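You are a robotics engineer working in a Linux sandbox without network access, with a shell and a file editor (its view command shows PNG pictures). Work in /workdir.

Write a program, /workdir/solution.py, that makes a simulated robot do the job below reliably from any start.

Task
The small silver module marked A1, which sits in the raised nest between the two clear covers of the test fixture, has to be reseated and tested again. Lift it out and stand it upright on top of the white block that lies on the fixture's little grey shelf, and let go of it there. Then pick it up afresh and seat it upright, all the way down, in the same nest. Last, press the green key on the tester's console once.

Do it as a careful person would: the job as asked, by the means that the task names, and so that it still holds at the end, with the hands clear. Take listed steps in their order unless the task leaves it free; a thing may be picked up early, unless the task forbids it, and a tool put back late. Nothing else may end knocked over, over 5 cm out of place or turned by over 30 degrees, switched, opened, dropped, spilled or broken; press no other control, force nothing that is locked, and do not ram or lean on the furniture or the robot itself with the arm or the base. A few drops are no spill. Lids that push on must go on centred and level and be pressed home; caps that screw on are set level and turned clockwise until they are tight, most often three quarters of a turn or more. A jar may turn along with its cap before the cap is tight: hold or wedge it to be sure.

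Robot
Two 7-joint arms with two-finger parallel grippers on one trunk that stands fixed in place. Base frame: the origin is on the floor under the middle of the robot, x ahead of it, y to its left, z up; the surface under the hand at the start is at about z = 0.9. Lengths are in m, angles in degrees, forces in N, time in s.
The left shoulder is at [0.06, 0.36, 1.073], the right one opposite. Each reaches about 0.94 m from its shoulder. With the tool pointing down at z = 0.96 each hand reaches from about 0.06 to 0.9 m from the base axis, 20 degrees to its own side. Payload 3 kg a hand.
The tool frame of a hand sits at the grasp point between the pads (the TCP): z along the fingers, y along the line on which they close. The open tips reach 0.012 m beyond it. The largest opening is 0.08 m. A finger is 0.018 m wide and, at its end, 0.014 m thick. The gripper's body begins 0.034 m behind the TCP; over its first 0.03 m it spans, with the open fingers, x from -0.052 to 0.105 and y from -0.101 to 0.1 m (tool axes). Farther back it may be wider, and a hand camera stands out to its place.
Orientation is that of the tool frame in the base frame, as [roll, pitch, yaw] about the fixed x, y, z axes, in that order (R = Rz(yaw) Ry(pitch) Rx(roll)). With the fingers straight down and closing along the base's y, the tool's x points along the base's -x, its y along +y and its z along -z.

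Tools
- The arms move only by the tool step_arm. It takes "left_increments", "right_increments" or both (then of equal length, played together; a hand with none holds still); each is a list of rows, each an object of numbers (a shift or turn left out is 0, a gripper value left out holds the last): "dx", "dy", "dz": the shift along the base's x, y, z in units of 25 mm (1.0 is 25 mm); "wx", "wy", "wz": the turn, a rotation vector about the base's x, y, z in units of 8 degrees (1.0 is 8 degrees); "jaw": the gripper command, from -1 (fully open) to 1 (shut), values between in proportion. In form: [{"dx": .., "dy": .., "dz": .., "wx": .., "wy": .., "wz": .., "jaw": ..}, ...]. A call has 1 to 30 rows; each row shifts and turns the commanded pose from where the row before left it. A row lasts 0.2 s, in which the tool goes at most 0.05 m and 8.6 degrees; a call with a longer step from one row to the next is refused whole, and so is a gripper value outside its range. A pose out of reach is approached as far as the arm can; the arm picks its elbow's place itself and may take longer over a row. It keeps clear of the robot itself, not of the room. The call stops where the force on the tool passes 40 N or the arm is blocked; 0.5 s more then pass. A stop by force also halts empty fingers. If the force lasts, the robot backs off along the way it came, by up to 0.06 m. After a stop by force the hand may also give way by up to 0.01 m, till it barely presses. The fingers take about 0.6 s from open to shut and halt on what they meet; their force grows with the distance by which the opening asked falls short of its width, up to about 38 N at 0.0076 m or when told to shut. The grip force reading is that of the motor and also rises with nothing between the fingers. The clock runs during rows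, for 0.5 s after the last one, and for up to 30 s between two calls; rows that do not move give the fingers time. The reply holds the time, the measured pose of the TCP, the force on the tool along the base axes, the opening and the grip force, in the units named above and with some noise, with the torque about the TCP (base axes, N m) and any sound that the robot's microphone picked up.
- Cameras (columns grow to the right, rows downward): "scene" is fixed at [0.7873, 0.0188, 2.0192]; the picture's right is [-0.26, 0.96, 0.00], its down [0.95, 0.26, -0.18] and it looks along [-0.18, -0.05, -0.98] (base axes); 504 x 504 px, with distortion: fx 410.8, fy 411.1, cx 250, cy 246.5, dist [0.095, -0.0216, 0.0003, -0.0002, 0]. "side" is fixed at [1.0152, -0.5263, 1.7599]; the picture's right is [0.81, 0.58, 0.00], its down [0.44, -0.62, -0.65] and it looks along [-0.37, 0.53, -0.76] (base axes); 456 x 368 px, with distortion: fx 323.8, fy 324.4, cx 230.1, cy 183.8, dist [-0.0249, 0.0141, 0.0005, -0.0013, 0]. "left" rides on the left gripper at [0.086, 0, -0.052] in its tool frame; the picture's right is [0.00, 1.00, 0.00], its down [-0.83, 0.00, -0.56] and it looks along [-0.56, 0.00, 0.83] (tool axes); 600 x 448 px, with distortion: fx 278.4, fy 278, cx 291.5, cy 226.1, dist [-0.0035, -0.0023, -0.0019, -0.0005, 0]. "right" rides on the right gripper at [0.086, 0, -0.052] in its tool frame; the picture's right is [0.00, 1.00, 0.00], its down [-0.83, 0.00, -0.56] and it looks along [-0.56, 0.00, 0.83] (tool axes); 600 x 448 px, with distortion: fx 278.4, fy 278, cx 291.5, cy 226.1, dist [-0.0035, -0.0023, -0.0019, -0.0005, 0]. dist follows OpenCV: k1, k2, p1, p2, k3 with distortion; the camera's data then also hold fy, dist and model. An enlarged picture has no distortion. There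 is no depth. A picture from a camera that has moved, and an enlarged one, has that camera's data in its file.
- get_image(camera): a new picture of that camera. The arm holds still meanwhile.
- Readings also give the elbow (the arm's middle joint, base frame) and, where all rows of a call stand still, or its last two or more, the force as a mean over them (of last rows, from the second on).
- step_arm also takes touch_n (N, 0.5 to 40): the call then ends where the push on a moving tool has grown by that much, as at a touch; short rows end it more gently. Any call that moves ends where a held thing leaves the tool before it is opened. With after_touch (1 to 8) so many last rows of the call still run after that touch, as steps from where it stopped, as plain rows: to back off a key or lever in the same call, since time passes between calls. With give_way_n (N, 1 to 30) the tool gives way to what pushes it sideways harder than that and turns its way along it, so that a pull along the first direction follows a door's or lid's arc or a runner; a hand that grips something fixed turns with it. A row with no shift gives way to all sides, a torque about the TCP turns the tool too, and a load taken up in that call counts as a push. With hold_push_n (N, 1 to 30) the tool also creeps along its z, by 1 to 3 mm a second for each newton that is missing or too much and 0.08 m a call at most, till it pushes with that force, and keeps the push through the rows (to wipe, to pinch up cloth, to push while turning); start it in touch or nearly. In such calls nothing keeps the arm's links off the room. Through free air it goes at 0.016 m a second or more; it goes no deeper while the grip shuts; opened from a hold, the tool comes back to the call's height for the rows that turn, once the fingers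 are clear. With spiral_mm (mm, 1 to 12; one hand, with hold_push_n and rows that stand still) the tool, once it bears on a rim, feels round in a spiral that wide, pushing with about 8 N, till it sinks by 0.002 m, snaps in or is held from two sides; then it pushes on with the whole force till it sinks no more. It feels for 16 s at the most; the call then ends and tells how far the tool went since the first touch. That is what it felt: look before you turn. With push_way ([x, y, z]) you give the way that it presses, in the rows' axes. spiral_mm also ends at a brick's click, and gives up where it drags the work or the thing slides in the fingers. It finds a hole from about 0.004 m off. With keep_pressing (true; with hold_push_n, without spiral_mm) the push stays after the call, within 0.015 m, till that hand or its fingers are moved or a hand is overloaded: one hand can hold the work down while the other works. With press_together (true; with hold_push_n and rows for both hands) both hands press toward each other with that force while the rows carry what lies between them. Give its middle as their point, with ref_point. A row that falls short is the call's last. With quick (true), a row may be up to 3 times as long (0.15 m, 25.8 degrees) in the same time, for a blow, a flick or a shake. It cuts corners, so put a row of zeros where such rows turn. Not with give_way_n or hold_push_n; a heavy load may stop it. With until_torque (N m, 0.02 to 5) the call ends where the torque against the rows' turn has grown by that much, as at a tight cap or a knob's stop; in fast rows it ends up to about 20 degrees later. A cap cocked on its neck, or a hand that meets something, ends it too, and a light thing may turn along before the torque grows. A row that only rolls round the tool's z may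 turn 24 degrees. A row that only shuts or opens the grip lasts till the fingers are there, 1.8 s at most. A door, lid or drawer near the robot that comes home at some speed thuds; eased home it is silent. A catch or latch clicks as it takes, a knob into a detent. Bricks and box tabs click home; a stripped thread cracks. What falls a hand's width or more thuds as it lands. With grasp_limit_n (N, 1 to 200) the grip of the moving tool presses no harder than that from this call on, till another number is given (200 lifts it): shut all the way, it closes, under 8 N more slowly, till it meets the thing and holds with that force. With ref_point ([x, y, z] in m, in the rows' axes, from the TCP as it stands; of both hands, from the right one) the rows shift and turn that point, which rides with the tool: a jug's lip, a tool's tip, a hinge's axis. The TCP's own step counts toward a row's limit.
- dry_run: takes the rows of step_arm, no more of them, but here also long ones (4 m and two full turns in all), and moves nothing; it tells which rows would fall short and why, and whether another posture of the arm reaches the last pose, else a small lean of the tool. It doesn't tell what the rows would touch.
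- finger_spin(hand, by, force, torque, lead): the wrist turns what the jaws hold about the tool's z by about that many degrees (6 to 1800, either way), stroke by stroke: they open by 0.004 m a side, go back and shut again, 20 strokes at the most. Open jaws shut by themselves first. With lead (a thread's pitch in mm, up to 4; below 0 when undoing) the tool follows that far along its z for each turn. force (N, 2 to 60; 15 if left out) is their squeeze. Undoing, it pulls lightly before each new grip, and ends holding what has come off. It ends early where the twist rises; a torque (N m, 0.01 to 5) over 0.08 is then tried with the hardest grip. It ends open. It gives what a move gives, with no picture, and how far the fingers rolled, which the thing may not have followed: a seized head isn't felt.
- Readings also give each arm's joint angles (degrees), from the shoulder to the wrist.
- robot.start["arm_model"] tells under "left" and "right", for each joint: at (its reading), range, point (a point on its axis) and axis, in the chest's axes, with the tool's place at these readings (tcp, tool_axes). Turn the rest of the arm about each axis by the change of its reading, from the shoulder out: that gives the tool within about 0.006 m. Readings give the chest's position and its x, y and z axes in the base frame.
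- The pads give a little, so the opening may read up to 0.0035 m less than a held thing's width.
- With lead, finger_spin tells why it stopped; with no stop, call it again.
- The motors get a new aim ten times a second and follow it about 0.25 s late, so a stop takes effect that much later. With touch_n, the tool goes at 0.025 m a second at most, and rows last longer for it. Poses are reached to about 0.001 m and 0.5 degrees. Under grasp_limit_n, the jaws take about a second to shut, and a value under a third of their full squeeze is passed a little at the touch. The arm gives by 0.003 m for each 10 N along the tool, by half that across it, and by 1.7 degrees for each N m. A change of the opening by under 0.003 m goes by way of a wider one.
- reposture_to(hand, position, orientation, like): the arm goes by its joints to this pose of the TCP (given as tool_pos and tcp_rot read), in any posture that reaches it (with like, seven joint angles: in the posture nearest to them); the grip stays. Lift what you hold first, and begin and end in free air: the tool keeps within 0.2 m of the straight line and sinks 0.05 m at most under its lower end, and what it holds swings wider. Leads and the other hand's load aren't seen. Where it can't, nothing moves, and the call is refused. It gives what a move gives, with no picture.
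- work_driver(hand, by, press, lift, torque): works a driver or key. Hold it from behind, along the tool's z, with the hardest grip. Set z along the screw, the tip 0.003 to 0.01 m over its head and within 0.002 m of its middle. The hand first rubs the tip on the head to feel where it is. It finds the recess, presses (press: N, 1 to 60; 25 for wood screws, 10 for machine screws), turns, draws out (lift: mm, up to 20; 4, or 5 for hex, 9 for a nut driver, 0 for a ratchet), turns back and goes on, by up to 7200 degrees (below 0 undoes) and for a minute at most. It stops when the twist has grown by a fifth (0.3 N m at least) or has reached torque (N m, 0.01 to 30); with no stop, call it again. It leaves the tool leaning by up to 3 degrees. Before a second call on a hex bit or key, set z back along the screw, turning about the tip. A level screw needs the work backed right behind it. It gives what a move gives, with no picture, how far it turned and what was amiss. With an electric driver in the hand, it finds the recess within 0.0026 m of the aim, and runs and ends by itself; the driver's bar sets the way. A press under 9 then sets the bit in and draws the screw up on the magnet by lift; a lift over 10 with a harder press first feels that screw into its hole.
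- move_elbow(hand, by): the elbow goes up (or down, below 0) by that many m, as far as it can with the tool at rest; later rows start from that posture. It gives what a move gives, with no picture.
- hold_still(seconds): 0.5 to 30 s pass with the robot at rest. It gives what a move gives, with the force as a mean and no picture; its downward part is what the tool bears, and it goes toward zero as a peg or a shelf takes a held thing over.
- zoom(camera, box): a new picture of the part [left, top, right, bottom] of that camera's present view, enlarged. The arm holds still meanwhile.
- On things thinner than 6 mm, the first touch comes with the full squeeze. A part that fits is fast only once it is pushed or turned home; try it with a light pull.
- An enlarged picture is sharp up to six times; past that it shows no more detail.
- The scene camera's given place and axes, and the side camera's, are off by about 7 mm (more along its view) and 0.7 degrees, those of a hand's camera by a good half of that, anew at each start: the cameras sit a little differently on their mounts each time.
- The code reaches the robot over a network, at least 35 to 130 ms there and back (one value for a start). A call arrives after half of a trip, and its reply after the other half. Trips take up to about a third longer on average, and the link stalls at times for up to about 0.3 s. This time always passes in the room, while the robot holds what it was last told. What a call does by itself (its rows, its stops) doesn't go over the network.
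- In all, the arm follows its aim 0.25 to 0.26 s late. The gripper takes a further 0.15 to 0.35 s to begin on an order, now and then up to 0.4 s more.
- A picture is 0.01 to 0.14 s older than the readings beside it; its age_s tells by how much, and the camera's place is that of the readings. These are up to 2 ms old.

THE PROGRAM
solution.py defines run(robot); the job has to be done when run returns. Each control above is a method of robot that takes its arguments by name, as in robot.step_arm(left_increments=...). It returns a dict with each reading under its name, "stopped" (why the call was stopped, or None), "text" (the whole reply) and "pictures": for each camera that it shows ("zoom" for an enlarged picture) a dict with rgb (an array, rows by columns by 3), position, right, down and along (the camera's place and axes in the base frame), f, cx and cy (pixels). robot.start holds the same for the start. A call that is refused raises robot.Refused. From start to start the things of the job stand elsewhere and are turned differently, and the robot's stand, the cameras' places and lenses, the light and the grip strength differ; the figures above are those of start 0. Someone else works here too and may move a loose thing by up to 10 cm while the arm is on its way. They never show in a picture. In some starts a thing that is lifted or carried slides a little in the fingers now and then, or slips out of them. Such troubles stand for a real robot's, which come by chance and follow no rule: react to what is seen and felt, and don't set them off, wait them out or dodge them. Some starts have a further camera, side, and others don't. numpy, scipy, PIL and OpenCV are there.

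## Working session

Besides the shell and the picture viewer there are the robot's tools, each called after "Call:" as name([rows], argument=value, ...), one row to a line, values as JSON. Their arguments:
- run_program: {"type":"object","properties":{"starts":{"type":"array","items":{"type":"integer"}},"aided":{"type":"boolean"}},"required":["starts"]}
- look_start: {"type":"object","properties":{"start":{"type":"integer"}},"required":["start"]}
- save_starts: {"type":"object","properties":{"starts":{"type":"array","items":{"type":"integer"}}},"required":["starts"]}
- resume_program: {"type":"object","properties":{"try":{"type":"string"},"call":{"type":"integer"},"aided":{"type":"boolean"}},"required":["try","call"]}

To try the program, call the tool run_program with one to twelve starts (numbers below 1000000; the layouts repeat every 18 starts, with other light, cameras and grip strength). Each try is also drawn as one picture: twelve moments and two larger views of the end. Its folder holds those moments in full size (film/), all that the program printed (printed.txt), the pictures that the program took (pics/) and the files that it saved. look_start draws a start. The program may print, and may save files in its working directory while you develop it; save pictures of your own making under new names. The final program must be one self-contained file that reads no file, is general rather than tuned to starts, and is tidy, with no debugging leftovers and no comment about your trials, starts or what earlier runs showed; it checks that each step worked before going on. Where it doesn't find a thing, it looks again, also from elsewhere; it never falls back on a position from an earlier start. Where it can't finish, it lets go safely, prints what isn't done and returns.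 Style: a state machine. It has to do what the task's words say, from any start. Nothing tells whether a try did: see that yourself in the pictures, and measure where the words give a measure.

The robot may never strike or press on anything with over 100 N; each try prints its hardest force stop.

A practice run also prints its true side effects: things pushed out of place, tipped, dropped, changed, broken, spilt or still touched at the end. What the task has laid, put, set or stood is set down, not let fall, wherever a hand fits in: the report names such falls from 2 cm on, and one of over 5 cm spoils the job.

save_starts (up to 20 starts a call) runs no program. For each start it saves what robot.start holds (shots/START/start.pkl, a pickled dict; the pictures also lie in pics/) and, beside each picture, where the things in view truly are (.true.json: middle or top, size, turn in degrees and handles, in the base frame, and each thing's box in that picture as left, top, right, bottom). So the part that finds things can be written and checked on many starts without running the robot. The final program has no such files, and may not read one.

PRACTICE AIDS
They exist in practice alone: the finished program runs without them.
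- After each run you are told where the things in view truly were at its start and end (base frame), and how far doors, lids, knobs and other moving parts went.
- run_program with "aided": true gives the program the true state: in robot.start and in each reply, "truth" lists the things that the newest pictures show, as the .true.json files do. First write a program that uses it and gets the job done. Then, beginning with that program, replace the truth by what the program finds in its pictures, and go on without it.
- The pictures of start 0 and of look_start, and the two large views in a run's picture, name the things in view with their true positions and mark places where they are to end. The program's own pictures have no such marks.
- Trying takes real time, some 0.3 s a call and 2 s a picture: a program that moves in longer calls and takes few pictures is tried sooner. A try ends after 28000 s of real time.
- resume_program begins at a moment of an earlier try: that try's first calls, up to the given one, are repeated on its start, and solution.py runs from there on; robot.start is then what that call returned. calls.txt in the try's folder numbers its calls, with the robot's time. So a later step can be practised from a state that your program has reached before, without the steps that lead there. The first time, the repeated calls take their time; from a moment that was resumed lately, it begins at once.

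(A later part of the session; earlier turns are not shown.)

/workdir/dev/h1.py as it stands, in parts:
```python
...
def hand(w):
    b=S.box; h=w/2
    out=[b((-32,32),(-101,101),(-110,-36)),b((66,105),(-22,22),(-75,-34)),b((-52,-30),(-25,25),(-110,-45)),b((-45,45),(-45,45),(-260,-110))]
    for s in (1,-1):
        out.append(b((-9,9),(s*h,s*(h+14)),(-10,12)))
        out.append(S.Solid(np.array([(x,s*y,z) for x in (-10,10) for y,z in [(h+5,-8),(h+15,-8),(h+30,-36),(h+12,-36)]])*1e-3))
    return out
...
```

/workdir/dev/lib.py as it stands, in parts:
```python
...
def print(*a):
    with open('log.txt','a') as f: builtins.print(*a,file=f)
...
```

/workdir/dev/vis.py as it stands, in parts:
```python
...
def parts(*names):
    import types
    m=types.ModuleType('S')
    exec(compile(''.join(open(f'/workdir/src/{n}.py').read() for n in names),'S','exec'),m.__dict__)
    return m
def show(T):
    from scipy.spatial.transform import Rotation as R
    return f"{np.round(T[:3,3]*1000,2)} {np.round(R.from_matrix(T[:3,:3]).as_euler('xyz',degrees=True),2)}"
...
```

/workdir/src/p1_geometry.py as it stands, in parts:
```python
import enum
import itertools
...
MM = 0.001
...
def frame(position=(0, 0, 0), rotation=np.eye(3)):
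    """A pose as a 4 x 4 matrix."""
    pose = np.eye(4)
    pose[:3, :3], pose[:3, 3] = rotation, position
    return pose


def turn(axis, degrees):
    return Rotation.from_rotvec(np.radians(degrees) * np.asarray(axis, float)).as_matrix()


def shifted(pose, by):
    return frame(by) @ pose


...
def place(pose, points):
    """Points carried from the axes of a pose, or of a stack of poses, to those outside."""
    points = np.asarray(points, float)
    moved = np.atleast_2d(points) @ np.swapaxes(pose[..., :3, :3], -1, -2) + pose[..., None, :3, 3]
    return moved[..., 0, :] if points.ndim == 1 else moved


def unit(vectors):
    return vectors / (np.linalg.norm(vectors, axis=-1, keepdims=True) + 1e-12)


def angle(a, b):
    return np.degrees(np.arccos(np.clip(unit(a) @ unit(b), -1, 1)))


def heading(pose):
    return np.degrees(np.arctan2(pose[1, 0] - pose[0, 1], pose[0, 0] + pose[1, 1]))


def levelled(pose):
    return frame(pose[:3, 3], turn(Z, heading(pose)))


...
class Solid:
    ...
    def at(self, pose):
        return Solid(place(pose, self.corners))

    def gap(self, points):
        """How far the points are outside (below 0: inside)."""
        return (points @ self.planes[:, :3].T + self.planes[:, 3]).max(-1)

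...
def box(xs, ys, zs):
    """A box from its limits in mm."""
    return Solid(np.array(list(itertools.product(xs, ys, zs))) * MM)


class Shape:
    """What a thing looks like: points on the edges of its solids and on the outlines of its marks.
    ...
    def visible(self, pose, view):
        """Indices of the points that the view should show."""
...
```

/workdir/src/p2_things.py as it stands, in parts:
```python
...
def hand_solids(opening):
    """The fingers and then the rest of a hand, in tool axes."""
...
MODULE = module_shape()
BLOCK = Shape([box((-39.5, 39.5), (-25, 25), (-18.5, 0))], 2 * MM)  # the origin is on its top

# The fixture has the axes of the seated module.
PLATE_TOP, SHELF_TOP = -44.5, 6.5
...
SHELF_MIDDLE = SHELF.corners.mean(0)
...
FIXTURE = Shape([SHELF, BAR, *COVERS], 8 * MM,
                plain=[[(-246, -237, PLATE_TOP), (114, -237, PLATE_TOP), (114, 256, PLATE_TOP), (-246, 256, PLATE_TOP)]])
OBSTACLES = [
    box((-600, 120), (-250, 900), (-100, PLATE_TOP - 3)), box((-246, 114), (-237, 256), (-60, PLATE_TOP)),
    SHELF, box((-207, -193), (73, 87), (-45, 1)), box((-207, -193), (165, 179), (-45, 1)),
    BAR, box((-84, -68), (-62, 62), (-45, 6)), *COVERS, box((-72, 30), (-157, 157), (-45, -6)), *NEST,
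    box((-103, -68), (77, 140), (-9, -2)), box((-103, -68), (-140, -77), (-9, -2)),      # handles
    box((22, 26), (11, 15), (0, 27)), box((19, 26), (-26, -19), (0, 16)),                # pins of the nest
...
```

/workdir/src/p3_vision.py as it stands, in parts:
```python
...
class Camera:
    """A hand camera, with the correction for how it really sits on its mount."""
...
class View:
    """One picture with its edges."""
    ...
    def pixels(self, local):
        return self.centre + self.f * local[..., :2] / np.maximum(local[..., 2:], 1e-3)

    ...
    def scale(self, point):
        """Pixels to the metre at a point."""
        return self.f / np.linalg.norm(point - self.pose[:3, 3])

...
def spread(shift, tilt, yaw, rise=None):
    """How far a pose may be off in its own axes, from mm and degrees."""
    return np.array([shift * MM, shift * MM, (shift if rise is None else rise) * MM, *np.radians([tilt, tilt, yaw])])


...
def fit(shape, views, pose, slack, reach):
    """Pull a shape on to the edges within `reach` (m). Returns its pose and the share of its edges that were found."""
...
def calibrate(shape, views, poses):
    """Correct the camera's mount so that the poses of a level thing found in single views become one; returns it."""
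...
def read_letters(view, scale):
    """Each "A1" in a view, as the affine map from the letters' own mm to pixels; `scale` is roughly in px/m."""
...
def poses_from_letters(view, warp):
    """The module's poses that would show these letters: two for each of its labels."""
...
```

```bash
cd /workdir && cat > src/p0_head.py <<'E'
"""Reseat module A1 and test it again.

The right hand lifts the module out of its nest, stands it on the white block, lets go, picks it up
afresh and seats it; the left hand then presses the green key. Things are found by fitting their edges
in the pictures of the hand cameras. After each release, and after a slip, the module is looked at
again, and the next move is planned from where and how it really lies.
"""
import collections
E
python3 - <<'E'
s=open('/workdir/src/p3_vision.py').read()
s+='''

def coloured_discs(view, hues):
    """Middle (px) and diameter (px) of each roundish patch with a hue in the given range (degrees)."""
    grey_world = view.rgb / np.float32(view.rgb.mean((0, 1)) / view.rgb.mean()) ** 0.5 / 255
    hue, saturation, _ = cv2.split(cv2.cvtColor(cv2.GaussianBlur(grey_world, (0, 0), 0.8), cv2.COLOR_RGB2HSV))
    mask = np.uint8((hue > hues[0]) & (hue < hues[1]) & (saturation > 0.27))
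    discs = []
    for contour in cv2.findContours(mask, cv2.RETR_EXTERNAL, cv2.CHAIN_APPROX_NONE)[0]:
        moments, (_, radius) = cv2.moments(contour), cv2.minEnclosingCircle(contour)
        if moments['m00'] > max(8, 0.45 * np.pi * radius ** 2):
            middle = np.array([moments['m10'], moments['m01']]) / moments['m00']
            discs.append((middle, 2 * np.sqrt(moments['m00'] / np.pi) + 1))
    return discs


def find_key(view, height):
    """The green key, taken to be at about this height: a green disc of a key's size beside a blue one; else None."""
    def keys(hues):
        eye, spots = view.pose[:3, 3], []
        for middle, diameter in coloured_discs(view, hues):
            ray = view.ray(middle)
            spot = eye + ray * (height - eye[2]) / min(ray[2], -0.05)
            if 0.6 < diameter / view.scale(spot) / KEY_WIDTH < 1.6:
                spots.append(spot)
        return spots

    pairs = [(abs(np.linalg.norm(green - blue) / KEY_PITCH - 1), green)
             for green in keys((90, 175)) for blue in keys((195, 250))]
    off, green = min(pairs, key=lambda pair: pair[0], default=(1, None))
    return green if off < 0.25 else None


def crossing(eyes, spots):
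    """The point nearest to the lines of sight from the eyes through the spots."""
    across = [np.eye(3) - np.outer(ray, ray) for ray in unit(np.array(spots) - eyes)]
    return np.linalg.solve(sum(across), sum(matrix @ eye for matrix, eye in zip(across, eyes)))
'''
open('/workdir/src/p3_vision.py','w').write(s)
s=open('/workdir/src/p2_things.py').read()
s=s.replace('''BLOCK = Shape([box((-39.5, 39.5), (-25, 25), (-18.5, 0))], 2 * MM)  # the origin is on its top
''','''MODULE_BOX = box((-19.5, 20.2), (-12.5, 12.5), (-0.5, 27))
BLOCK_BOX = box((-39.5, 39.5), (-25, 25), (-18.5, 0))
BLOCK = Shape([BLOCK_BOX], 3 * MM, [[(-39.5, -25, 0), (39.5, -25, 0), (39.5, 25, 0), (-39.5, 25, 0)]])
KEY_WIDTH, KEY_PITCH, KEY_HEIGHT = 18 * MM, 52 * MM, 16 * MM  # the height is over the nest
''')
open('/workdir/src/p2_things.py','w').write(s)
E
cat > src/p4_motion.py <<'E'


# ---------------------------------------------------------------- moving

DOWN = np.diag([-1.0, 1.0, -1.0])  # the tool's axes with the fingers straight down
OPEN = 0.08
FINGER_THICKNESS = 0.014


class Halted(Exception):
    """A move ended short of its goal."""


class Dropped(Exception):
    """The module has left the fingers."""


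def tool_axes(lean_x, lean_y, yaw):
    """The fingers turned by `yaw` about the vertical, then leaned about the base's x and y (degrees)."""
    return turn([lean_x, lean_y, 0], 1) @ turn(Z, yaw) @ DOWN


def bearing(pose):
    """The inverse of tool_axes, with the yaw in the range that the wrist can turn through."""
    lean = unit(np.cross(-Z, pose[:3, 2])) * angle(-Z, pose[:3, 2])
    yaw = heading(turn(lean, -1) @ pose[:3, :3] @ DOWN)
    return np.array([lean[0], lean[1], (yaw + 120) % 360 - 120])


def between(start, goal, stride, swing):
    """Poses on the way from start to goal, at most `stride` (m) and `swing` (degrees) apart."""
    a, b = bearing(start), bearing(goal)
    shift = goal[:3, 3] - start[:3, 3]
    count = int(np.ceil(max(np.linalg.norm(shift) / stride, np.linalg.norm(b - a) / swing, 0.5)))
    return [frame(start[:3, 3] + share * shift, tool_axes(*a + share * (b - a)))
            for share in np.arange(1, count + 1) / count]


def backed(pose, distance):
    return pose @ frame(-distance * Z)


def raised(pose, height):
    """The pose at that height, unless it is higher."""
    return shifted(pose, max(height - pose[2, 3], 0) * Z)


class Arm:
    """One arm with its hand and camera."""

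    def __init__(self, robot, side):
        self.robot, self.side, self.reply, self.camera = robot, side, robot.start, Camera()
        self.aim = self.pose  # rows count from the pose last commanded, not from the one reached
        self.holding = False
        self.lens = View(robot.start['pictures'][side], self.camera)
        self.eye = np.linalg.inv(self.pose) @ self.lens.given

    def read(self, name):
        return self.reply[f'{self.side}_{name}']

    @property
    def pose(self):
        return frame(self.read('tool_pos'), Rotation.from_euler('xyz', self.read('tcp_rot'), degrees=True).as_matrix())

    def rows(self, path, stride, swing):
        poses = [self.aim]
        for goal in path:
            poses += between(poses[-1], goal, stride, swing)
        steps = [np.concatenate([(b - a)[:3, 3] / 0.025,
                                 Rotation.from_matrix(b[:3, :3] @ a[:3, :3].T).as_rotvec(degrees=True) / 8])
                 for a, b in zip(poses, poses[1:])]
        return [dict(zip(('dx', 'dy', 'dz', 'wx', 'wy', 'wz'), map(float, step))) for step in steps]

    def reaches(self, path):
        try:
            reply = self.robot.dry_run(**{f'{self.side}_increments': self.rows(path, 1.0, 40)})
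        except self.robot.Refused:
            return False
        return 'would fall short' not in reply['text']

    def step(self, rows, **options):
        """Play rows; returns why they were stopped, or None."""
        for first in range(0, len(rows), 30):
            self.reply = self.robot.step_arm(**{f'{self.side}_increments': rows[first:first + 30]}, **options)
            if self.reply['stopped'] or 'hold_push_n' in options:
                self.aim = self.pose
            if self.holding and (self.read('opening') < 0.012 or 'left the tool' in str(self.reply['stopped'])):
                self.holding = False
                raise Dropped
            if self.reply['stopped']:
                break
        return self.reply['stopped']

    def move(self, *path, stride=0.04, **options):
        """Go through the poses; with touch_n, returns whether a touch ended the move."""
        rows = self.rows(path, stride, 7) + [{}] * (0 if 'touch_n' in options else 2)
        self.aim = path[-1]
        stopped = self.step(rows, **options)
        if 'touch_n' not in options and (stopped or np.linalg.norm((self.pose - path[-1])[:3, 3]) > 0.008):
            self.aim = self.pose
            raise Halted(stopped or 'the arm fell short')
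        return bool(stopped)

    def settle(self, goal):
        """Go to a pose nearby as exactly as the joints allow."""
        self.move(goal, stride=0.01)
        for _ in range(3):
            off = (goal - self.pose)[:3, 3]
            if np.abs(off[:2]).max() < 0.4 * MM:
                break
            self.move(shifted(self.aim, 0.8 * off))

    def feel(self, shift, force):
        """Go by a shift slowly, till the hand meets something."""
        return self.move(shifted(self.aim, shift), stride=0.002, touch_n=force)

    def set_jaws(self, opening):
        self.step([{'jaw': float(1 - 2 * min(opening, OPEN) / OPEN)}] + [{}] * 4)

    def picture(self, middle, width, hiding=()):
        """A view of the part of the camera's picture that is `width` px wide about `middle`."""
        half = self.lens.size / 2 * np.clip(width / self.lens.size[0], 1 / 6, 1)
        middle = np.clip(middle, half, self.lens.size - half)
        reply = self.robot.zoom(camera=self.side, box=[int(round(v)) for v in (*middle - half, *middle + half)])
        fingers = [solid.at(self.pose) for solid in hand_solids(self.read('opening'))[:4]]
        return View(reply['pictures']['zoom'], self.camera, fingers + list(hiding))

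    def look(self, spot, width, hiding=()):
        """A view that is `width` m wide about a spot."""
        local = place(np.linalg.inv(self.pose @ self.eye @ self.camera.mount), spot)
        return self.picture(self.lens.pixels(local), width * self.lens.f / max(local[2], 0.02), hiding)

    def vantage(self, spot, distance, yaw, slant=0, lean=0):
        """The pose from which the camera looks at a spot, `slant` more obliquely than usual and leaning forward."""
        axes = turn(Y, -lean) @ turn(Z, yaw) @ tool_axes(0, -slant, 0)
        return frame(spot - axes @ place(self.eye, distance * Z), axes)


def hand_corners(opening, held=None):
    """The corners of a hand's solids in tool axes, with those of the module if it is held in that pose."""
    return _hand_corners(round(opening, 3)) if held is None else np.concatenate(
        [_hand_corners(round(opening, 3)), [place(held, MODULE_BOX.corners)]])


@functools.lru_cache(None)
def _hand_corners(opening):
    return np.array([solid.corners for solid in hand_solids(opening)])


class Room:
    """What the right hand has to keep clear of."""

    def __init__(self, fixture, block=None, module=None):
        self.solids = [solid.at(fixture) for solid in OBSTACLES]
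        self.ways = [*fixture[:3, :3].T]
        for solid, pose in ((BLOCK_BOX, block), (MODULE_BOX, module)):
            if pose is not None:
                self.solids.append(solid.at(pose))
                self.ways += [*pose[:3, :2].T]
        self.corners = np.array([solid.corners for solid in self.solids])

    def near(self, spot):
        return [solid for solid in self.solids if solid.gap(spot) < 0.06]

    def clearance(self, corners, start, goal):
        """The least gap, or less, that convex bodies keep on a short straight way between two poses."""
        swept = np.concatenate([place(start, corners), place(goal, corners)], 1)
        ways = np.array([*self.ways, *start[:3, :3].T, unit((goal - start)[:3, 3])])
        first, second = np.triu_indices(len(ways), 1)
        axes = np.cross(ways[first], ways[second])
        axes = unit(axes[np.linalg.norm(axes, axis=1) > 0.05]).T
        moving, fixed = swept @ axes, self.corners @ axes
        gaps = np.maximum(moving.min(1)[:, None] - fixed.max(1), fixed.min(1) - moving.max(1)[:, None])
        return gaps.max(2).min()

    def is_free(self, corners, path, margin):
        poses = path[:1]
        for goal in path[1:]:
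            poses += between(poses[-1], goal, 1.0, 15)
        return all(self.clearance(corners, a, b) > margin for a, b in zip(poses, poses[1:]))

    def route(self, corners, start, goal, margin, via=()):
        """A way from start to goal that goes up, across and down, no higher than it must; else None."""
        for height in min(start[2, 3], goal[2, 3]) + np.arange(0, 0.3, 0.005):
            path = [raised(pose, height) for pose in (start, *via, goal)]
            if self.is_free(corners, path, margin):
                return path + [goal]
        return None


# ---------------------------------------------------------------- planning

Grip = collections.namedtuple('Grip', 'cost held width skew')  # held: the module's pose in tool axes
Move = collections.namedtuple('Move', 'cost pick opening escape grip target')
APPROACH = 0.05


def grips():
    """Ways to take the module across each pair of its faces. The first is the one that seats it."""
    found = []
    for closing, across, middle, width in ((Y, X, (-4, 0, 13.5), 25), (X, Y, (0.3, 0, 10), 40), (Z, X, (0, 0, 13.3), 27)):
        for swing, flip, depth, aside in itertools.product(range(17, 377, 15), (-1, 1), (8, 3, 13), (0, -9, 9)):
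            approach = turn(closing, -swing) @ np.cross(closing, across) * (1 if closing is Y else -1)
            axes = np.column_stack([np.cross(flip * closing, approach), flip * closing, approach])
            tool = frame((middle - depth * approach + aside * axes[:, 0]) * MM, axes)
            cost = (0.6 if found else 0) + abs(depth - 8) / 20 + abs(aside) / 15 + (closing is not Y) / 5
            found.append(Grip(cost, np.linalg.inv(tool), width * MM, np.eye(4)))
    skews = [(frame(rotation=turn(Z, twist) @ turn(X, roll)), abs(twist) / 25 + abs(roll) / 12)
             for twist in (0, -20, 20) for roll in (0, -12, 12)]
    return [grip._replace(cost=grip.cost + cost, skew=skew) for skew, cost in skews for grip in found]


GRIPS = grips()


def lean_cost(tool):
    lean = angle(tool[:3, 2], -Z)
    return np.inf if lean > 65 else (lean / 60) ** 2


def can_seat(held):
    """Whether the camera faces the back and the top of a module that is held by its sides."""
    return held[1, 1] < -0.95 and 5 < angle(held[:3, 2], -Z) < 40 and held[2, 0] > 0


def block_targets(fixture, block):
    """Poses for the module on the block, each with a cost for the moves that are still needed from there."""
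    targets = []
    rests = [(np.eye(3), 4, X), (turn(X, 90), 8, X), (turn(X, -90), 8, X), (turn(Y, -90), 9, Y),
             (turn(Y, 90), 10, Y), (turn(X, 180), 12, X)]
    for (rest, cost, next_closing), yaw in itertools.product(rests, range(-150, 181, 30)):
        axes = turn(Z, heading(fixture) + yaw) @ rest
        corners = MODULE_BOX.corners @ axes.T
        foot = np.array([*corners.mean(0)[:2], corners[:, 2].min()])
        targets.append((cost + angle(axes @ next_closing, fixture[:3, 0]) / 90, frame(block[:3, 3] - foot, axes)))
    return targets


def fits_target(room, held, width, target):
    """Whether the hand can bring the module down to a target, open there and draw back."""
    tool = target @ np.linalg.inv(held)
    return (room.clearance(hand_corners(width), tool, shifted(tool, APPROACH * Z)) > 0.5 * MM
            and room.clearance(hand_corners(width + 0.016), tool, backed(tool, APPROACH)) > 0.5 * MM)


def way_in_and_out(room, module, pick, grip):
    """The opening with which the hand gets to a pick, and the shift that frees the module for lifting; else None."""
    spares = (0.02, 0.012) if np.allclose(grip.skew, np.eye(4)) else (0.03, 0.022)
    opening = next((grip.width + spare for spare in spares
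                    if room.clearance(hand_corners(grip.width + spare), pick, backed(pick, APPROACH)) > 1.5 * MM), None)
    if opening is None:
        return None
    core = (MODULE_BOX.corners + MODULE.middle) / 2
    load = np.concatenate([hand_corners(grip.width), [place(np.linalg.inv(pick) @ module, (core + MODULE_BOX.corners) / 2)]])
    for escape in [np.zeros(3)] + [turn(Z, yaw) @ X * far for far in (0.015, 0.035) for yaw in range(0, 360, 45)]:
        freed = shifted(pick, escape)
        if room.is_free(load, [pick, freed, shifted(freed, 0.1 * Z)], 0.5 * MM):
            return opening, escape
    return None


def moves(room, module, targets, seat=None):
    """The moves that take the module to one of the targets, or to the seat, the best first."""
    options = []
    for grip in GRIPS:
        pick = module @ np.linalg.inv(grip.held) @ grip.skew
        if np.isfinite(lean_cost(pick)):
            options.append((grip, pick))
    targets = targets + ([] if seat is None else [(0, seat)])
    costs = np.array([cost for cost, _ in targets]) + np.array([[grip.cost + lean_cost(pick)] for grip, pick in options])
    leans = np.degrees(np.arccos(np.clip(-np.array([grip.held[2, :3] for grip, _ in options])
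                                         @ np.array([target[2, :3] for _, target in targets]).T, -1, 1)))
    costs += np.where(leans > 65, np.inf, (leans / 60) ** 2)
    if seat is not None:
        costs[[not can_seat(grip.held) for grip, _ in options], -1] = np.inf
    access = functools.lru_cache(None)(lambda i: way_in_and_out(room, module, options[i][1], options[i][0]))
    for i, k in zip(*np.unravel_index(np.argsort(costs, axis=None)[:np.isfinite(costs).sum()], costs.shape)):
        (grip, pick), target = options[i], targets[k][1]
        if access(i) and fits_target(room, grip.held, grip.width, target):
            yield Move(costs[i, k], pick, *access(i), grip, target)
E
sed -i 's/^import enum$/import enum\nimport functools/' src/p1_geometry.py
cat > dev/t9.py <<'E'
import sys; sys.path.insert(0,'dev')
from vis import *
import time, itertools
S=parts('p0_head','p1_geometry','p2_things','p3_vision','p4_motion')
F=S.frame([0.848,-0.329,0.9476]); B=S.frame([0.649,-0.179,0.9725],S.turn(S.Z,90))
room=S.Room(F,B); T=S.block_targets(F,B)
print(len(S.GRIPS), show(np.linalg.inv(S.GRIPS[0].held)), S.bearing(np.linalg.inv(S.GRIPS[0].held)), S.can_seat(S.GRIPS[0].held))
def first(M,seat=None,n=1):
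    t=time.time()
    for m in itertools.islice(S.moves(room,M,T,seat),n):
        print('  cost',round(m.cost,2),'pick',np.round(S.bearing(m.pick)),'w',m.grip.width,round(m.opening,3),np.round(m.escape,3),'place',np.round(S.bearing(m.target@np.linalg.inv(m.grip.held))),show(m.target),round(time.time()-t,1))
        return
    print('  none',round(time.time()-t,1))
def lying(x,y,z,R):
    c=S.MODULE_BOX.corners@R.T
    return S.frame(F[:3,3]+np.array([x,y,z])*1e-3-[*c.mean(0)[:2],c[:,2].min()],R)
first(F); first(T[5][1],F)
for name,R in dict(up=np.eye(3),side=S.turn(S.X,90),front=S.turn(S.Y,-90),back=S.turn(S.Y,90),top=S.turn(S.X,180)).items():
    for where in [(-160,0,-44.5),(-199,150,25),(-140,120,-44.5),(-200,55,-44.5),(-45,60,-3)]:
        print(name,where,end=''); first(lying(*where,S.turn(S.Z,40)@R),F)
for i in (0,9,16):
    st=pickle.load(open(f'shots/{i}/start.pkl','rb')); print(S.find_key(S.View(st['pictures']['left'],S.Camera()),0.9636))
E
python3 dev/t9.py
```

```text
11664 [-6.34 -0.   21.15] [180. -17.   0.] [  0. -17. 180.] True
  cost 4.16 pick [  0. -17. 180.] w 0.025 0.045 [0. 0. 0.] place [  0. -17. 180.] [ 648.65 -179.    973.  ] [0. 0. 0.] 0.4
  cost 0.16 pick [  0. -17. 180.] w 0.025 0.045 [0. 0. 0.] place [  0. -17. 180.] [ 848.  -329.   947.6] [0. 0. 0.] 0.4
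up (-160, 0, -44.5)  cost 0.16 pick [ 11. -13. 220.] w 0.025 0.045 [0. 0. 0.] place [  0. -17. 180.] [ 848.  -329.   947.6] [0. 0. 0.] 0.4
up (-199, 150, 25)  cost 0.16 pick [ 11. -13. 220.] w 0.025 0.045 [0. 0. 0.] place [  0. -17. 180.] [ 848.  -329.   947.6] [0. 0. 0.] 0.4
up (-140, 120, -44.5)  none 1.7
up (-200, 55, -44.5)  cost 1.81 pick [ 11. -13. 240.] w 0.025 0.055 [-0.011 -0.011  0.   ] place [  0. -17. 180.] [ 848.  -329.   947.6] [0. 0. 0.] 0.4
up (-45, 60, -3)  cost 0.16 pick [ 11. -13. 220.] w 0.025 0.045 [0. 0. 0.] place [  0. -17. 180.] [ 848.  -329.   947.6] [0. 0. 0.] 0.4
side (-160, 0, -44.5)  cost 8.8 pick [ -2.  -1. 130.] w 0.04 0.06 [0. 0. 0.] place [-2. -0. 90.] [ 648.65 -165.75  985.  ] [90.  0.  0.] 0.6
side (-199, 150, 25)  cost 5.93 pick [ 33.  28. -50.] w 0.04 0.06 [0. 0. 0.] place [-47.  -0. -90.] [ 648.65 -179.    973.  ] [0. 0. 0.] 0.4
side (-140, 120, -44.5)  none 1.6
side (-200, 55, -44.5)  cost 8.19 pick [ 25.   6. -73.] w 0.04 0.07 [-0.011 -0.011  0.   ] place [-54. -31. -60.] [ 648.7  -179.18  973.  ] [ 0.  0. 30.] 0.5
side (-45, 60, -3)  cost 7.47 pick [ 21.  18. -70.] w 0.04 0.07 [0. 0. 0.] place [-54. -31. -60.] [ 648.7  -179.18  973.  ] [ 0.  0. 30.] 0.4
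front (-160, 0, -44.5)  cost 5.98 pick [ 30. -36. 220.] w 0.025 0.045 [0. 0. 0.] place [  0.  43. 180.] [ 648.65 -179.    973.  ] [0. 0. 0.] 0.4
front (-199, 150, 25)  cost 5.73 pick [ 30. -36.  40.] w 0.025 0.045 [0. 0. 0.] place [ 0. 43.  0.] [ 648.65 -179.    973.  ] [0. 0. 0.] 0.4
front (-140, 120, -44.5)  none 1.7
front (-200, 55, -44.5)  cost 5.98 pick [ 30. -36. 220.] w 0.025 0.045 [-0.011 -0.011  0.   ] place [  0.  43. 180.] [ 648.65 -179.    973.  ] [0. 0. 0.] 0.4
front (-45, 60, -3)  cost 5.73 pick [ 30. -36.  40.] w 0.025 0.045 [0. 0. 0.] place [ 0. 43.  0.] [ 648.65 -179.    973.  ] [0. 0. 0.] 0.4
back (-160, 0, -44.5)  cost 7.91 pick [-24.  11.  63.] w 0.025 0.055 [0. 0. 0.] place [  0. -62.   0.] [ 648.65 -179.    973.  ] [0. 0. 0.] 0.6
back (-199, 150, 25)  cost 7.66 pick [ -24.   11. -117.] w 0.025 0.055 [0. 0. 0.] place [  0. -62. 180.] [ 648.65 -179.    973.  ] [0. 0. 0.] 0.5
back (-140, 120, -44.5)  cost 12.24 pick [ 32.  11. -33.] w 0.027 0.057 [0. 0. 0.] place [  0. -62.  -0.] [ 648.65 -192.25  985.  ] [-90.   0.   0.] 1.1
back (-200, 55, -44.5)  cost 10.94 pick [ 21.  18. 130.] w 0.027 0.047 [-0.011 -0.011  0.   ] place [  0. -62. 180.] [ 648.65 -192.25  985.  ] [-90.   0.   0.] 0.7
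back (-45, 60, -3)  cost 5.73 pick [-28.  33.  40.] w 0.025 0.045 [0. 0. 0.] place [  0. -47.   0.] [ 648.65 -179.    973.  ] [0. 0. 0.] 0.4
top (-160, 0, -44.5)  cost 11.37 pick [ 29.   8. -53.] w 0.04 0.07 [0. 0. 0.] place [-62.  -0. -90.] [ 648.65 -165.75  985.  ] [90.  0.  0.] 0.5
top (-199, 150, 25)  cost 9.93 pick [-36. -30. -50.] w 0.04 0.06 [0. 0. 0.] place [ 43.  -0. -90.] [ 648.65 -192.25  985.  ] [-90.   0.   0.] 0.4
top (-140, 120, -44.5)  none 1.7
top (-200, 55, -44.5)  cost 10.94 pick [ 21.  18. 130.] w 0.04 0.06 [-0.011 -0.011  0.   ] place [-62.  -0.  90.] [ 648.65 -165.75  985.  ] [90.  0.  0.] 0.5
top (-45, 60, -3)  cost 10.34 pick [ 21.  18. -50.] w 0.04 0.052 [0. 0. 0.] place [-62.  -0. -90.] [ 648.65 -165.75  985.  ] [90.  0.  0.] 0.4
[0.79578522 0.3127151  0.9636    ]
[0.78894733 0.31835102 0.9636    ]
[0.84868812 0.3169291  0.9636    ]
```

```bash
cd /workdir && python3 - <<'E'
s=open('src/p4_motion.py').read()
s=s.replace('''    rests = [(np.eye(3), 4, X), (turn(X, 90), 8, X), (turn(X, -90), 8, X), (turn(Y, -90), 9, Y),
             (turn(Y, 90), 10, Y), (turn(X, 180), 12, X)]''','''    rests = [(np.eye(3), 3, X), (turn(X, 90), 5.2, X), (turn(X, -90), 5.2, X), (turn(Y, -90), 5.6, Y),
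             (turn(Y, 90), 6.2, Y), (turn(X, 180), 7.8, X)]''')
s=s.replace("FINGER_THICKNESS = 0.014\n","")
open('src/p4_motion.py','w').write(s)
E
cat > src/p5_job.py <<'E'


# ---------------------------------------------------------------- the job

State = enum.Enum('State', 'FIND_FIXTURE FIND_NEST FIND_BLOCK PLAN PICK CARRY STAND SEAT LET_GO INSPECT SEARCH '
                           'FIND_KEY PRESS_KEY GIVE_UP WITHDRAW END')
VISITS = 14  # how often one state may be entered before the job is given up
WORK_AREA = np.array([0.8, -0.25, 0.95])  # the middle of what is searched for the fixture
OPEN_PLATE = np.array([-0.17, -0.01, 0])  # loads go round by this spot of the fixture, not over its handles
LEFT_LOOKOUTS = [(0.55, 0.36, 1.25), (0.62, 0.25, 1.2), (0.6, 0.52, 1.2), (0.4, 0.36, 1.2)]
SLANTS = [(0, 17), (0, 30), (0, 0), (-15, 30), (-15, 10)]  # (slant, lean) to try for a close look


def middle_of(module):
    return place(module, MODULE.middle)


def differs(a, b, distance, degrees):
    """Whether two poses of the module are farther apart than that."""
    turned = np.degrees(Rotation.from_matrix(a[:3, :3].T @ b[:3, :3]).magnitude())
    return turned > degrees or np.linalg.norm(middle_of(a) - middle_of(b)) > distance


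class Job:
    """The state machine: each state is the method of its name, which returns the next state."""

    def __init__(self, robot):
        self.robot, self.right, self.left = robot, Arm(robot, 'right'), Arm(robot, 'left')
        self.home = self.right.pose
        self.fixture = self.block = self.key = None  # the fixture's pose is also that of the seated module
        self.module = self.lost_at = None            # where the module lies, or else where it was last
        self.move = self.held = self.target = None   # the move under way
        self.failed_picks = []
        self.searched = self.stood = self.seated = self.pressed = False

    def run(self):
        state, visits = State.FIND_FIXTURE, collections.Counter()
        while state is not State.END:
            visits[state] += 1
            if visits[state] > VISITS:
                state = State.GIVE_UP
            try:
                state = getattr(self, state.name.lower())()
            except Dropped:
                print('The module slipped out of the fingers.')
                self.module, self.lost_at = None, self.right.pose[:3, 3]
                state = State.WITHDRAW if state is State.GIVE_UP else State.SEARCH
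            except (Halted, self.robot.Refused) as reason:
                print(f'{state.name} was cut short: {reason}')
                state = self.after_halt(state)
        steps = {'standing the module on the block': self.stood, 'seating the module': self.seated,
                 'pressing the green key': self.pressed}
        undone = [name for name, done in steps.items() if not done]
        print('Not done: ' + ', '.join(undone) + '.' if undone else 'The module is reseated and the green key pressed.')

    def after_halt(self, state):
        arm = self.left if state in (State.FIND_KEY, State.PRESS_KEY) else self.right
        arm.aim = arm.pose
        with contextlib.suppress(Halted, Dropped, self.robot.Refused):
            arm.move(shifted(arm.aim, 0.03 * Z), stride=0.01)
        if state is State.WITHDRAW:
            return State.END
        if state is State.GIVE_UP or self.pressed:
            return State.WITHDRAW
        if self.right.holding:
            return State.CARRY
        if state is State.PICK:
            self.failed_picks.append(self.move.pick)
        if state in (State.PICK, State.CARRY, State.STAND, State.SEAT, State.LET_GO):
            self.lost_at = self.right.pose[:3, 3]
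            return State.SEARCH
        return State.FIND_KEY if state is State.PRESS_KEY else state

    # -- getting about and looking

    def way_to(self, goal, margin):
        """A free way for the empty right hand, or None."""
        room, corners = Room(self.fixture, self.block, self.module), hand_corners(self.right.read('opening'))
        if room.is_free(corners, [self.right.aim, goal], margin):
            return [goal]
        return room.route(corners, self.right.aim, goal, margin)

    def face(self, spot, distance, yaw, slants=SLANTS, margin=0.02):
        """Bring the right camera to look at a spot from one side; returns whether it could."""
        room, corners = Room(self.fixture, self.block, self.module), hand_corners(OPEN)
        for slant, lean in slants:
            goal = self.right.vantage(spot, distance, heading(self.fixture) + yaw, slant, lean)
            way = room.clearance(corners, goal, goal) > margin and self.way_to(goal, margin)
            if way and self.right.reaches(way):
                self.right.move(*way)
                return True
        return False

    def look_for_module(self, guess, width=0.08):
        """A close view of where the module should be, and its pose in that view or None."""
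        spot = middle_of(guess)
        view = self.right.look(spot, width, Room(self.fixture, self.block).near(spot))
        return view, find_module(view, spot, guess)

    def look_for_block(self, hiding=(), heights=(SHELF_TOP,)):
        """Look over the shelf from where the hand is; returns whether the block was found."""
        spot = place(self.fixture, SHELF_MIDDLE)
        view = self.right.look(spot, 0.3, hiding)
        for height in heights:
            reach = 55 if height == SHELF_TOP else 130
            guesses = [self.fixture @ frame((*SHELF_MIDDLE[:2], (height + 18.5) * MM), turn(Z, yaw))
                       for yaw in range(0, 180, 30)]
            block, share = search(BLOCK, [view], guesses, spread(reach, 0.5, 16, 1.5), 0.7 * MM)
            if share > 0.75 and len(BLOCK.visible(block, view)) > 60:
                self.block = levelled(block)
                return True
        return False

    def feel_held(self):
        """Measure how the module sits in the fingers; returns whether it could be seen."""
        guess = self.right.pose @ self.held
        view, seen = self.look_for_module(guess, 0.07)
        if seen is None:
            seen, share = search(MODULE, [view], [guess], spread(6, 12, 12), 0.5 * MM)
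            if share < 0.65:
                self.right.step([{}])
                return False
        self.held = np.linalg.inv(self.right.pose) @ seen
        return True

    # -- the states

    def find_fixture(self):
        self.left.move(frame(LEFT_LOOKOUTS[0], DOWN))
        guesses = [frame(WORK_AREA, turn(Z, yaw)) for yaw in (0, -20, 20)]
        for shift in ((0, 0, 0), (0.05, -0.1, 0), (0.05, 0.08, 0), (-0.08, 0, 0.05)):
            if any(shift):
                self.right.move(shifted(self.home, shift))
            view = self.right.picture(self.right.lens.centre, np.inf)
            fixture, share = search(FIXTURE, [view], guesses, spread(200, 0.3, 10, 10), 2 * MM, 16000)
            if share > 0.55:
                self.fixture = levelled(fixture)
                return State.FIND_NEST
        print('The test fixture is not to be seen.')
        return State.GIVE_UP

    def find_nest(self):
        """Measure the seated module from several sides, which also shows how the camera sits on its mount."""
        views, poses = [], []
        for yaw, distance, slants in ((0, 0.19, SLANTS), (90, 0.16, SLANTS), (180, 0.16, SLANTS[1:]),
                                      (180, 0.145, SLANTS), (135, 0.16, SLANTS), (45, 0.16, SLANTS)):
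            guess = poses[-1] if poses else self.fixture
            if len(poses) < 4 and self.face(middle_of(guess), distance, yaw, slants, 0.012):
                view, seen = self.look_for_module(guess, 0.085 if poses else 0.12)
                if seen is not None and not differs(seen, self.fixture, 0.04, 15):
                    views.append(view)
                    poses.append(seen)
        if len(poses) < 3:
            print('Module A1 is not to be seen in its nest.')
            return State.GIVE_UP
        self.fixture = self.module = levelled(calibrate(MODULE, views, poses))
        return State.FIND_BLOCK

    def find_block(self):
        for yaw in (180, 135, 90, 0):
            if self.face(place(self.fixture, SHELF_MIDDLE), 0.22, yaw):
                hiding = [] if self.module is None else [MODULE_BOX.at(self.module)]
                if self.look_for_block(hiding, (SHELF_TOP, PLATE_TOP)):
                    return State.PLAN
        print('The white block is not to be seen.')
        return State.GIVE_UP

    def plan(self):
        """Choose the best move that the arm can make from where the module lies."""
        targets = block_targets(self.fixture, self.block)
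        if self.stood or angle(self.module[:3, 2], Z) > 20:
            targets = [(cost, target) for cost, target in targets if differs(target, self.module, 0.03, 20)]
        out_of_reach = []
        for move in moves(Room(self.fixture, self.block), self.module, targets, self.fixture if self.stood else None):
            put = move.target @ np.linalg.inv(move.grip.held)
            if (any(not differs(move.pick, pick, 0.004, 8) for pick in self.failed_picks)
                    or any(not differs(tool, far, 0.025, 8) for tool in (move.pick, put) for far in out_of_reach)):
                continue
            way = self.way_to(backed(move.pick, APPROACH), 0.004)
            there = way and way + [move.pick, shifted(move.pick, 0.06 * Z)]
            if there and self.right.reaches(there + [shifted(put, 0.06 * Z), put]):
                self.move = move
                return State.PICK
            out_of_reach.append(put if there and self.right.reaches(there) else move.pick)
        print('The hand cannot get at the module where it lies.')
        return State.GIVE_UP

    def pick(self):
        move, arm = self.move, self.right
        arm.move(*self.way_to(backed(move.pick, APPROACH), 0.004))
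        arm.set_jaws(move.opening)
        _, seen = self.look_for_module(self.module)
        if seen is None and not self.searched:
            self.module, self.lost_at = None, middle_of(self.module)
            return State.SEARCH
        if seen is not None and differs(seen, self.module, 0.004, 8):
            self.module = seen
            return State.PLAN
        pick = move.pick if seen is None else shifted(move.pick, middle_of(seen) - middle_of(self.module))
        arm.settle(backed(pick, APPROACH * 0.6))
        if not arm.feel((pick - backed(pick, APPROACH * 0.6))[:3, 3], 6):
            arm.set_jaws(0)
            if -0.005 < arm.read('opening') - move.grip.width < 0.009:
                arm.holding, self.module, self.held, self.target = True, None, move.grip.held, move.target
                freed = shifted(arm.aim, move.escape + np.linalg.norm(move.escape) / 10 * Z)
                arm.move(*[freed] * any(move.escape), shifted(freed, 0.02 * Z), stride=0.01)
                return State.CARRY
            arm.set_jaws(move.opening)
        print('The fingers did not get the module.')
        self.failed_picks.append(move.pick)
        arm.move(backed(arm.aim, APPROACH), stride=0.01)
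        self.module, self.lost_at = None, middle_of(self.module)
        return State.SEARCH

    def carry(self):
        arm, to_nest = self.right, self.target is self.fixture
        goal = shifted(self.target, (0.026 if to_nest else 0.035) * Z) @ np.linalg.inv(self.held)
        ends = place(np.linalg.inv(self.fixture), [arm.aim[:3, 3], goal[:3, 3]])
        via = []
        if ends[:, 0].max() > -0.1 and ends[:, 0].min() < -0.1 and ends[:, 1].max() > 0.04:
            via = [frame(place(self.fixture, OPEN_PLATE), tool_axes(*(bearing(arm.aim) + bearing(goal)) / 2))]
        corners = hand_corners(arm.read('opening'), self.held)
        way = Room(self.fixture, self.block).route(corners, arm.aim, goal, 0.008, via)
        if way is None:
            return State.GIVE_UP
        arm.move(*way, stride=0.025)
        return State.SEAT if to_nest else State.STAND

    def stand(self):
        """Set the module down on the block, which is looked for again first."""
        arm, before = self.right, self.block
        self.feel_held()
        for shift in (None, (0, 0, 0.06), (0.03, -0.05, 0.02), (-0.08, 0, 0)):
            if shift:
                arm.move(shifted(arm.aim, shift), stride=0.025)
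            if self.look_for_block([MODULE_BOX.at(arm.pose @ self.held)], (SHELF_TOP, PLATE_TOP)[:2 if shift else 1]):
                break
        else:
            print('The white block is no longer to be seen.')
            return State.GIVE_UP
        self.target = shifted(self.target, (self.block - before)[:3, 3])
        if shift or np.linalg.norm((self.block - before)[:2, 3]) > 0.01:
            if np.linalg.norm((self.target - arm.pose @ self.held)[:2, 3]) > 0.01:
                return State.CARRY
        tool = self.target @ np.linalg.inv(self.held)
        arm.move(shifted(tool, 0.012 * Z), stride=0.015)
        if arm.feel(-0.022 * Z, 4) and abs(arm.pose[2, 3] - tool[2, 3]) < 0.007:
            return State.LET_GO
        print('The module did not come to rest on the block.')
        arm.move(shifted(tool, 0.035 * Z), stride=0.015)
        return State.STAND

    def seat(self):
        """Lower the module into the nest, first a little clear of its high front wall."""
        arm = self.right
        seen = self.feel_held()
        tool = self.fixture @ np.linalg.inv(self.held)
        if not (seen and can_seat(self.held) and arm.reaches([shifted(tool, 0.02 * Z), tool])):
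            print('The module has to be gripped anew before it can be seated.')
            self.target = min(block_targets(self.fixture, self.block), key=lambda target: target[0])[1]
            return State.CARRY
        arm.settle(shifted(tool, 0.016 * Z + 0.6 * MM * self.fixture[:3, 0]))
        if not arm.feel(-0.009 * Z, 5):
            arm.settle(shifted(tool, 0.007 * Z))
            arm.feel(-0.012 * Z, 6)
        if arm.pose[2, 3] - tool[2, 3] > 0.002:
            arm.step([{}] * 5, hold_push_n=10, spiral_mm=3, push_way=[0, 0, -1])
        if arm.pose[2, 3] - tool[2, 3] < 0.002:
            return State.LET_GO
        print('The module did not go down into the nest.')
        arm.move(shifted(arm.aim, 0.01 * Z), shifted(tool, 0.026 * Z), stride=0.01)
        return State.SEAT

    def let_go(self):
        arm = self.right
        self.module, arm.holding = arm.pose @ self.held, False
        arm.set_jaws(arm.read('opening') + 0.018)
        arm.move(backed(arm.aim, APPROACH + 0.01), stride=0.015)
        return State.INSPECT

    def inspect(self):
        """See how the module was left."""
        _, seen = self.look_for_module(self.module)
        if seen is None:
            self.module, self.lost_at = None, middle_of(self.module)
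            return State.SEARCH
        self.module, self.searched, self.failed_picks = seen, False, []
        upright, on_block = angle(seen[:3, 2], Z) < 5, place(np.linalg.inv(self.block), seen[:3, 3])
        if self.target is self.fixture:
            self.seated = abs((seen - self.fixture)[2, 3]) < 1.5 * MM and not differs(seen, self.fixture, 0.003, 3.5)
        elif upright and (np.abs(on_block) < [0.03, 0.016, 0.005]).all():
            self.stood = True
        if upright:
            self.module = levelled(seen)
        return State.FIND_KEY if self.seated else State.PLAN

    def search(self):
        """Look for the module's letters round where it was last, from one side after another."""
        arm, self.module = self.right, None
        spot = np.array([*self.lost_at[:2], self.fixture[2, 3] - 0.01])
        arm.move(shifted(arm.aim, 0.04 * Z), stride=0.02)
        arm.set_jaws(OPEN)
        tiles = sorted(itertools.product((0, -1, 1), repeat=2), key=np.linalg.norm)
        for distance, yaw in itertools.product((0.21, 0.3), (180, 90, 0, -90)):
            if not self.face(spot, distance, yaw, [(15, 10), (15, 25), (0, 17), (0, 30), (-15, 30)], 0.04):
                continue
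            for tile in tiles:
                width = arm.lens.size[0] * 0.06 / distance
                view = arm.picture(arm.lens.centre + np.multiply(tile, arm.lens.size) * 0.05 / distance, width)
                for warp in read_letters(view, view.scale(spot))[:1]:
                    view = arm.look(middle_of(poses_from_letters(view, warp)[0]), 0.12)
                    if self.confirm(view, spot):
                        return State.FIND_BLOCK
        print('The module is not to be found.')
        return State.GIVE_UP

    def confirm(self, view, spot):
        """Measure a module that shows in a view more closely and from other sides; returns whether it is one."""
        view.hiding += Room(self.fixture, self.block).near(spot)
        seen, views, back = find_module(view, spot), [], self.right.aim
        if seen is None:
            return False
        self.module = seen
        for yaw in sorted((180, 90, 0, -90), key=lambda yaw: abs(yaw - bearing(back)[2])):
            if len(views) < 2 and self.face(middle_of(self.module), 0.17, yaw):
                view, seen = self.look_for_module(self.module, 0.09)
                if seen is not None:
                    views.append(view)
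                    self.module, _ = fit(MODULE, views, seen, spread(5, 10, 10), 1.5 * MM)
        if not views:
            self.module = None
            self.right.move(*self.way_to(back, 0.02))
        self.searched = bool(views)
        return self.searched

    def find_key(self):
        self.clear_right_hand()
        arm = self.left
        arm.set_jaws(0)
        for lookout in LEFT_LOOKOUTS:
            arm.move(frame(lookout, DOWN))
            key = find_key(arm.picture(arm.lens.centre, np.inf), self.fixture[2, 3] + KEY_HEIGHT)
            eyes, spots = [], []
            for yaw in () if key is None else (-70, 110):  # opposite sides, so that the mount's error cancels
                arm.move(arm.vantage(key, 0.21, yaw, lean=15))
                view = arm.look(key, 0.18)
                eyes.append(view.pose[:3, 3])
                spots.append(find_key(view, key[2]))
            if spots and all(spot is not None for spot in spots):
                self.key = crossing(eyes, spots)
                if np.linalg.norm(self.key - key) < 0.04:
                    return State.PRESS_KEY
        print('The green key is not to be seen.')
        return State.GIVE_UP

    def press_key(self):
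        arm = self.left
        above = frame(self.key + 0.042 * Z, tool_axes(0, -10, 0))
        arm.move(shifted(above, 0.07 * Z), above)
        for _ in range(3):  # one press, held on until the key is down
            arm.step([{}] * 14, hold_push_n=7, push_way=[0, 0, -1])
            self.pressed = self.pressed or 'click' in arm.reply['text']
            if arm.read('force')[2] > 4.5:
                break
        arm.move(shifted(above, 0.07 * Z))
        if not self.pressed:
            print('The green key gave no click.')
        return State.WITHDRAW

    def give_up(self):
        """Set down what is held, and open the hand."""
        arm = self.right
        if arm.holding:
            arm.feel(-0.15 * Z, 4)
            arm.holding = False
            arm.set_jaws(arm.read('opening') + 0.018)
            arm.move(backed(arm.aim, APPROACH), stride=0.015)
        return State.WITHDRAW

    def withdraw(self):
        self.clear_right_hand()
        self.left.move(raised(self.left.aim, 1.15), frame(LEFT_LOOKOUTS[0], DOWN))
        return State.END

    def clear_right_hand(self):
        if differs(self.right.aim, self.home, 0.01, 5):
            self.right.move(*(self.fixture is not None and self.way_to(self.home, 0.01) or [self.home]))


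def run(robot):
    Job(robot).run()
E
sed -i 's/^import collections$/import collections\nimport contextlib/' src/p0_head.py
cat > dev/trace.py <<'E'


# ---- development only
import builtins, pickle, time as _time
def _log(*a):
    with open('log.txt','a') as f: builtins.print(*a,file=f)
def _show(T):
    return 'None' if T is None else f"{np.round(T[:3,3]*1000,1)}{np.round(Rotation.from_matrix(T[:3,:3]).as_euler('xyz',degrees=True),1)}"
def print(*a):
    builtins.print(*a); _log('PRINT',*a)
def _wrap(name):
    f=getattr(Job,name)
    def g(self,*a,**k):
        t=_time.time(); _log('>',name,'t',self.right.reply.get('t'))
        r=f(self,*a,**k)
        extra={'find_fixture':lambda:_show(self.fixture),'find_nest':lambda:_show(self.fixture)+' mount '+_show(self.right.camera.mount),'find_block':lambda:_show(self.block),
               'plan':lambda:self.move and f'cost {self.move.cost:.2f} pick {np.round(bearing(self.move.pick))} open {self.move.opening} esc {self.move.escape} put {np.round(bearing(self.move.target@np.linalg.inv(self.move.grip.held)))} target {_show(self.move.target)}',
               'inspect':lambda:_show(self.module),'search':lambda:_show(self.module),'find_key':lambda:self.key,'stand':lambda:_show(self.block)+' held '+_show(self.held)+' at '+_show(self.right.pose@self.held),
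               'seat':lambda:'held '+_show(self.held)+' at '+_show(np.linalg.inv(self.fixture)@self.right.pose@self.held)}.get(name,lambda:'')()
        _log('<',name,r.name,f'{_time.time()-t:.0f}s',extra); return r
    setattr(Job,name,g)
for _s in State:
    if _s is not State.END: _wrap(_s.name.lower())
_step=Arm.step
def _step2(self,rows,**k):
    try: return _step(self,rows,**k)
    finally: _log('   step',self.side,len(rows),k or '',np.round(self.pose[:3,3]*1000,1),np.round(bearing(self.pose)),'F',self.read('force'),'op',self.read('opening'),self.reply['stopped'] or '',self.reply.get('heard',''))
Arm.step=_step2
_views=[]
_picture=Arm.picture
def _picture2(self,*a,**k):
    v=_picture(self,*a,**k); _views.append(dict(rgb=v.rgb,given=v.given,mount=self.camera.mount,f=v.f,centre=v.centre,hiding=[s.corners for s in v.hiding],side=self.side))
    pickle.dump(_views[-1],open(f'view{len(_views)-1:03d}.pkl','wb')); _log('   picture',len(_views)-1); return v
Arm.picture=_picture2
_fm=find_module
def find_module(view,spot,guess=None):
    r=_fm(view,spot,guess); _log('   module',_show(r),'' if r is None else round(fit(MODULE,[view],r,spread(1,1,1),0.5*MM)[1],2)); return r
_se=search
def search(shape,*a,**k):
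    r=_se(shape,*a,**k); _log('   search',_show(r[0]),round(r[1],2)); return r
E
cat > build.sh <<'E'
#!/bin/bash
cd /workdir; cat src/p0_head.py src/p1_geometry.py src/p2_things.py src/p3_vision.py src/p4_motion.py src/p5_job.py "$@" > solution.py; python3 -c "import ast;ast.parse(open('/workdir/solution.py').read())" && wc -l solution.py
E
chmod +x build.sh; ./build.sh dev/trace.py
```

```text
1230 solution.py
```

Call:
run_program(starts=[0])

```text
start 0: the program ran to its end; ended at 258 s after 157 calls; force stops 0; side effects: none; picture: runs/011_start0/film.png
truly, at the start (base frame, m): small silver module middle [0.848, -0.329, 0.96], turned 90.0 degrees; white setting block middle [0.649, -0.179, 0.964], turned 90.0 degrees; green test key middle [0.792, 0.315, 0.963], slid to -0.0 (shut 0.0, open 0.004); small silver module middle [0.647, 0.218, 0.918], turned 87.0 degrees; small silver module middle [0.647, 0.273, 0.918], turned 89.0 degrees
truly, at the end (base frame, m): small silver module middle [0.847, -0.33, 0.96], turned 90.0 degrees; white setting block middle [0.649, -0.179, 0.964], turned 90.0 degrees; green test key middle [0.792, 0.315, 0.963], slid to -0.0 (shut 0.0, open 0.004); small silver module middle [0.647, 0.383, 0.918], turned 93.0 degrees; small silver module middle [0.647, 0.328, 0.918], turned 91.0 degrees; small silver module middle [0.647, 0.273, 0.918], turned 89.0 degrees; small silver module middle [0.707, 0.328, 0.918], turned 92.0 degrees; black module tray middle [0.677, 0.3, 0.906], turned 90.0 degrees; small silver module middle [0.647, 0.218, 0.918], turned 87.0 degrees; green circuit board middle [0.648, 0.481, 0.91], turned 93.0 degrees; small silver module middle [0.707, 0.273, 0.918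], turned 90.0 degrees; blue program key middle [0.792, 0.263, 0.963], slid to -0.0 (shut 0.0, open 0.004); small silver module middle [0.707, 0.218, 0.918], turned 88.0 degrees; yellow insulation key middle [0.792, 0.211, 0.963], slid to -0.0 (shut 0.0, open 0.004); green circuit board middle [0.648, 0.555, 0.91], turned 94.0 degrees; blue board tray middle [0.677, 0.555, 0.904], turned 90.0 degrees
truly, parts that move: green test key slides from 0 (shut) to 4 (open) mm: -0 at the start, -0 to 4 on the way, -0 at the end; blue program key slides from 0 (shut) to 4 (open) mm: -0 at the start, -0 to -0 on the way, -0 at the end; yellow insulation key slides from 0 (shut) to 4 (open) mm: -0 at the start, -0 to -0 on the way, -0 at the end; insulation test cover turns from 0 (shut) to 100 (open) degrees: -0 at the start, -0 to -0 on the way, -0 at the end; programming cover turns from 0 (shut) to 100 (open) degrees: -0 at the start, -0 to -0 on the way, -0 at the end; test probe slides from 0 (shut) to 12 (open) mm: -0 at the start, -0 to -0 on the way, -0 at the end; right clamp bar turns from -3 (shut) to 90 (open) degrees: -1 at the start, -1 to -1 on the way, -1 at the end; right clamp lever turns from 0 (shut) to 59 (open) degrees: -0 at the start, -0 to -0 on the way, -0 at the end
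The fingers did not get the module.
WITHDRAW was cut short: the arm fell short
The module is reseated and the green key pressed.
```

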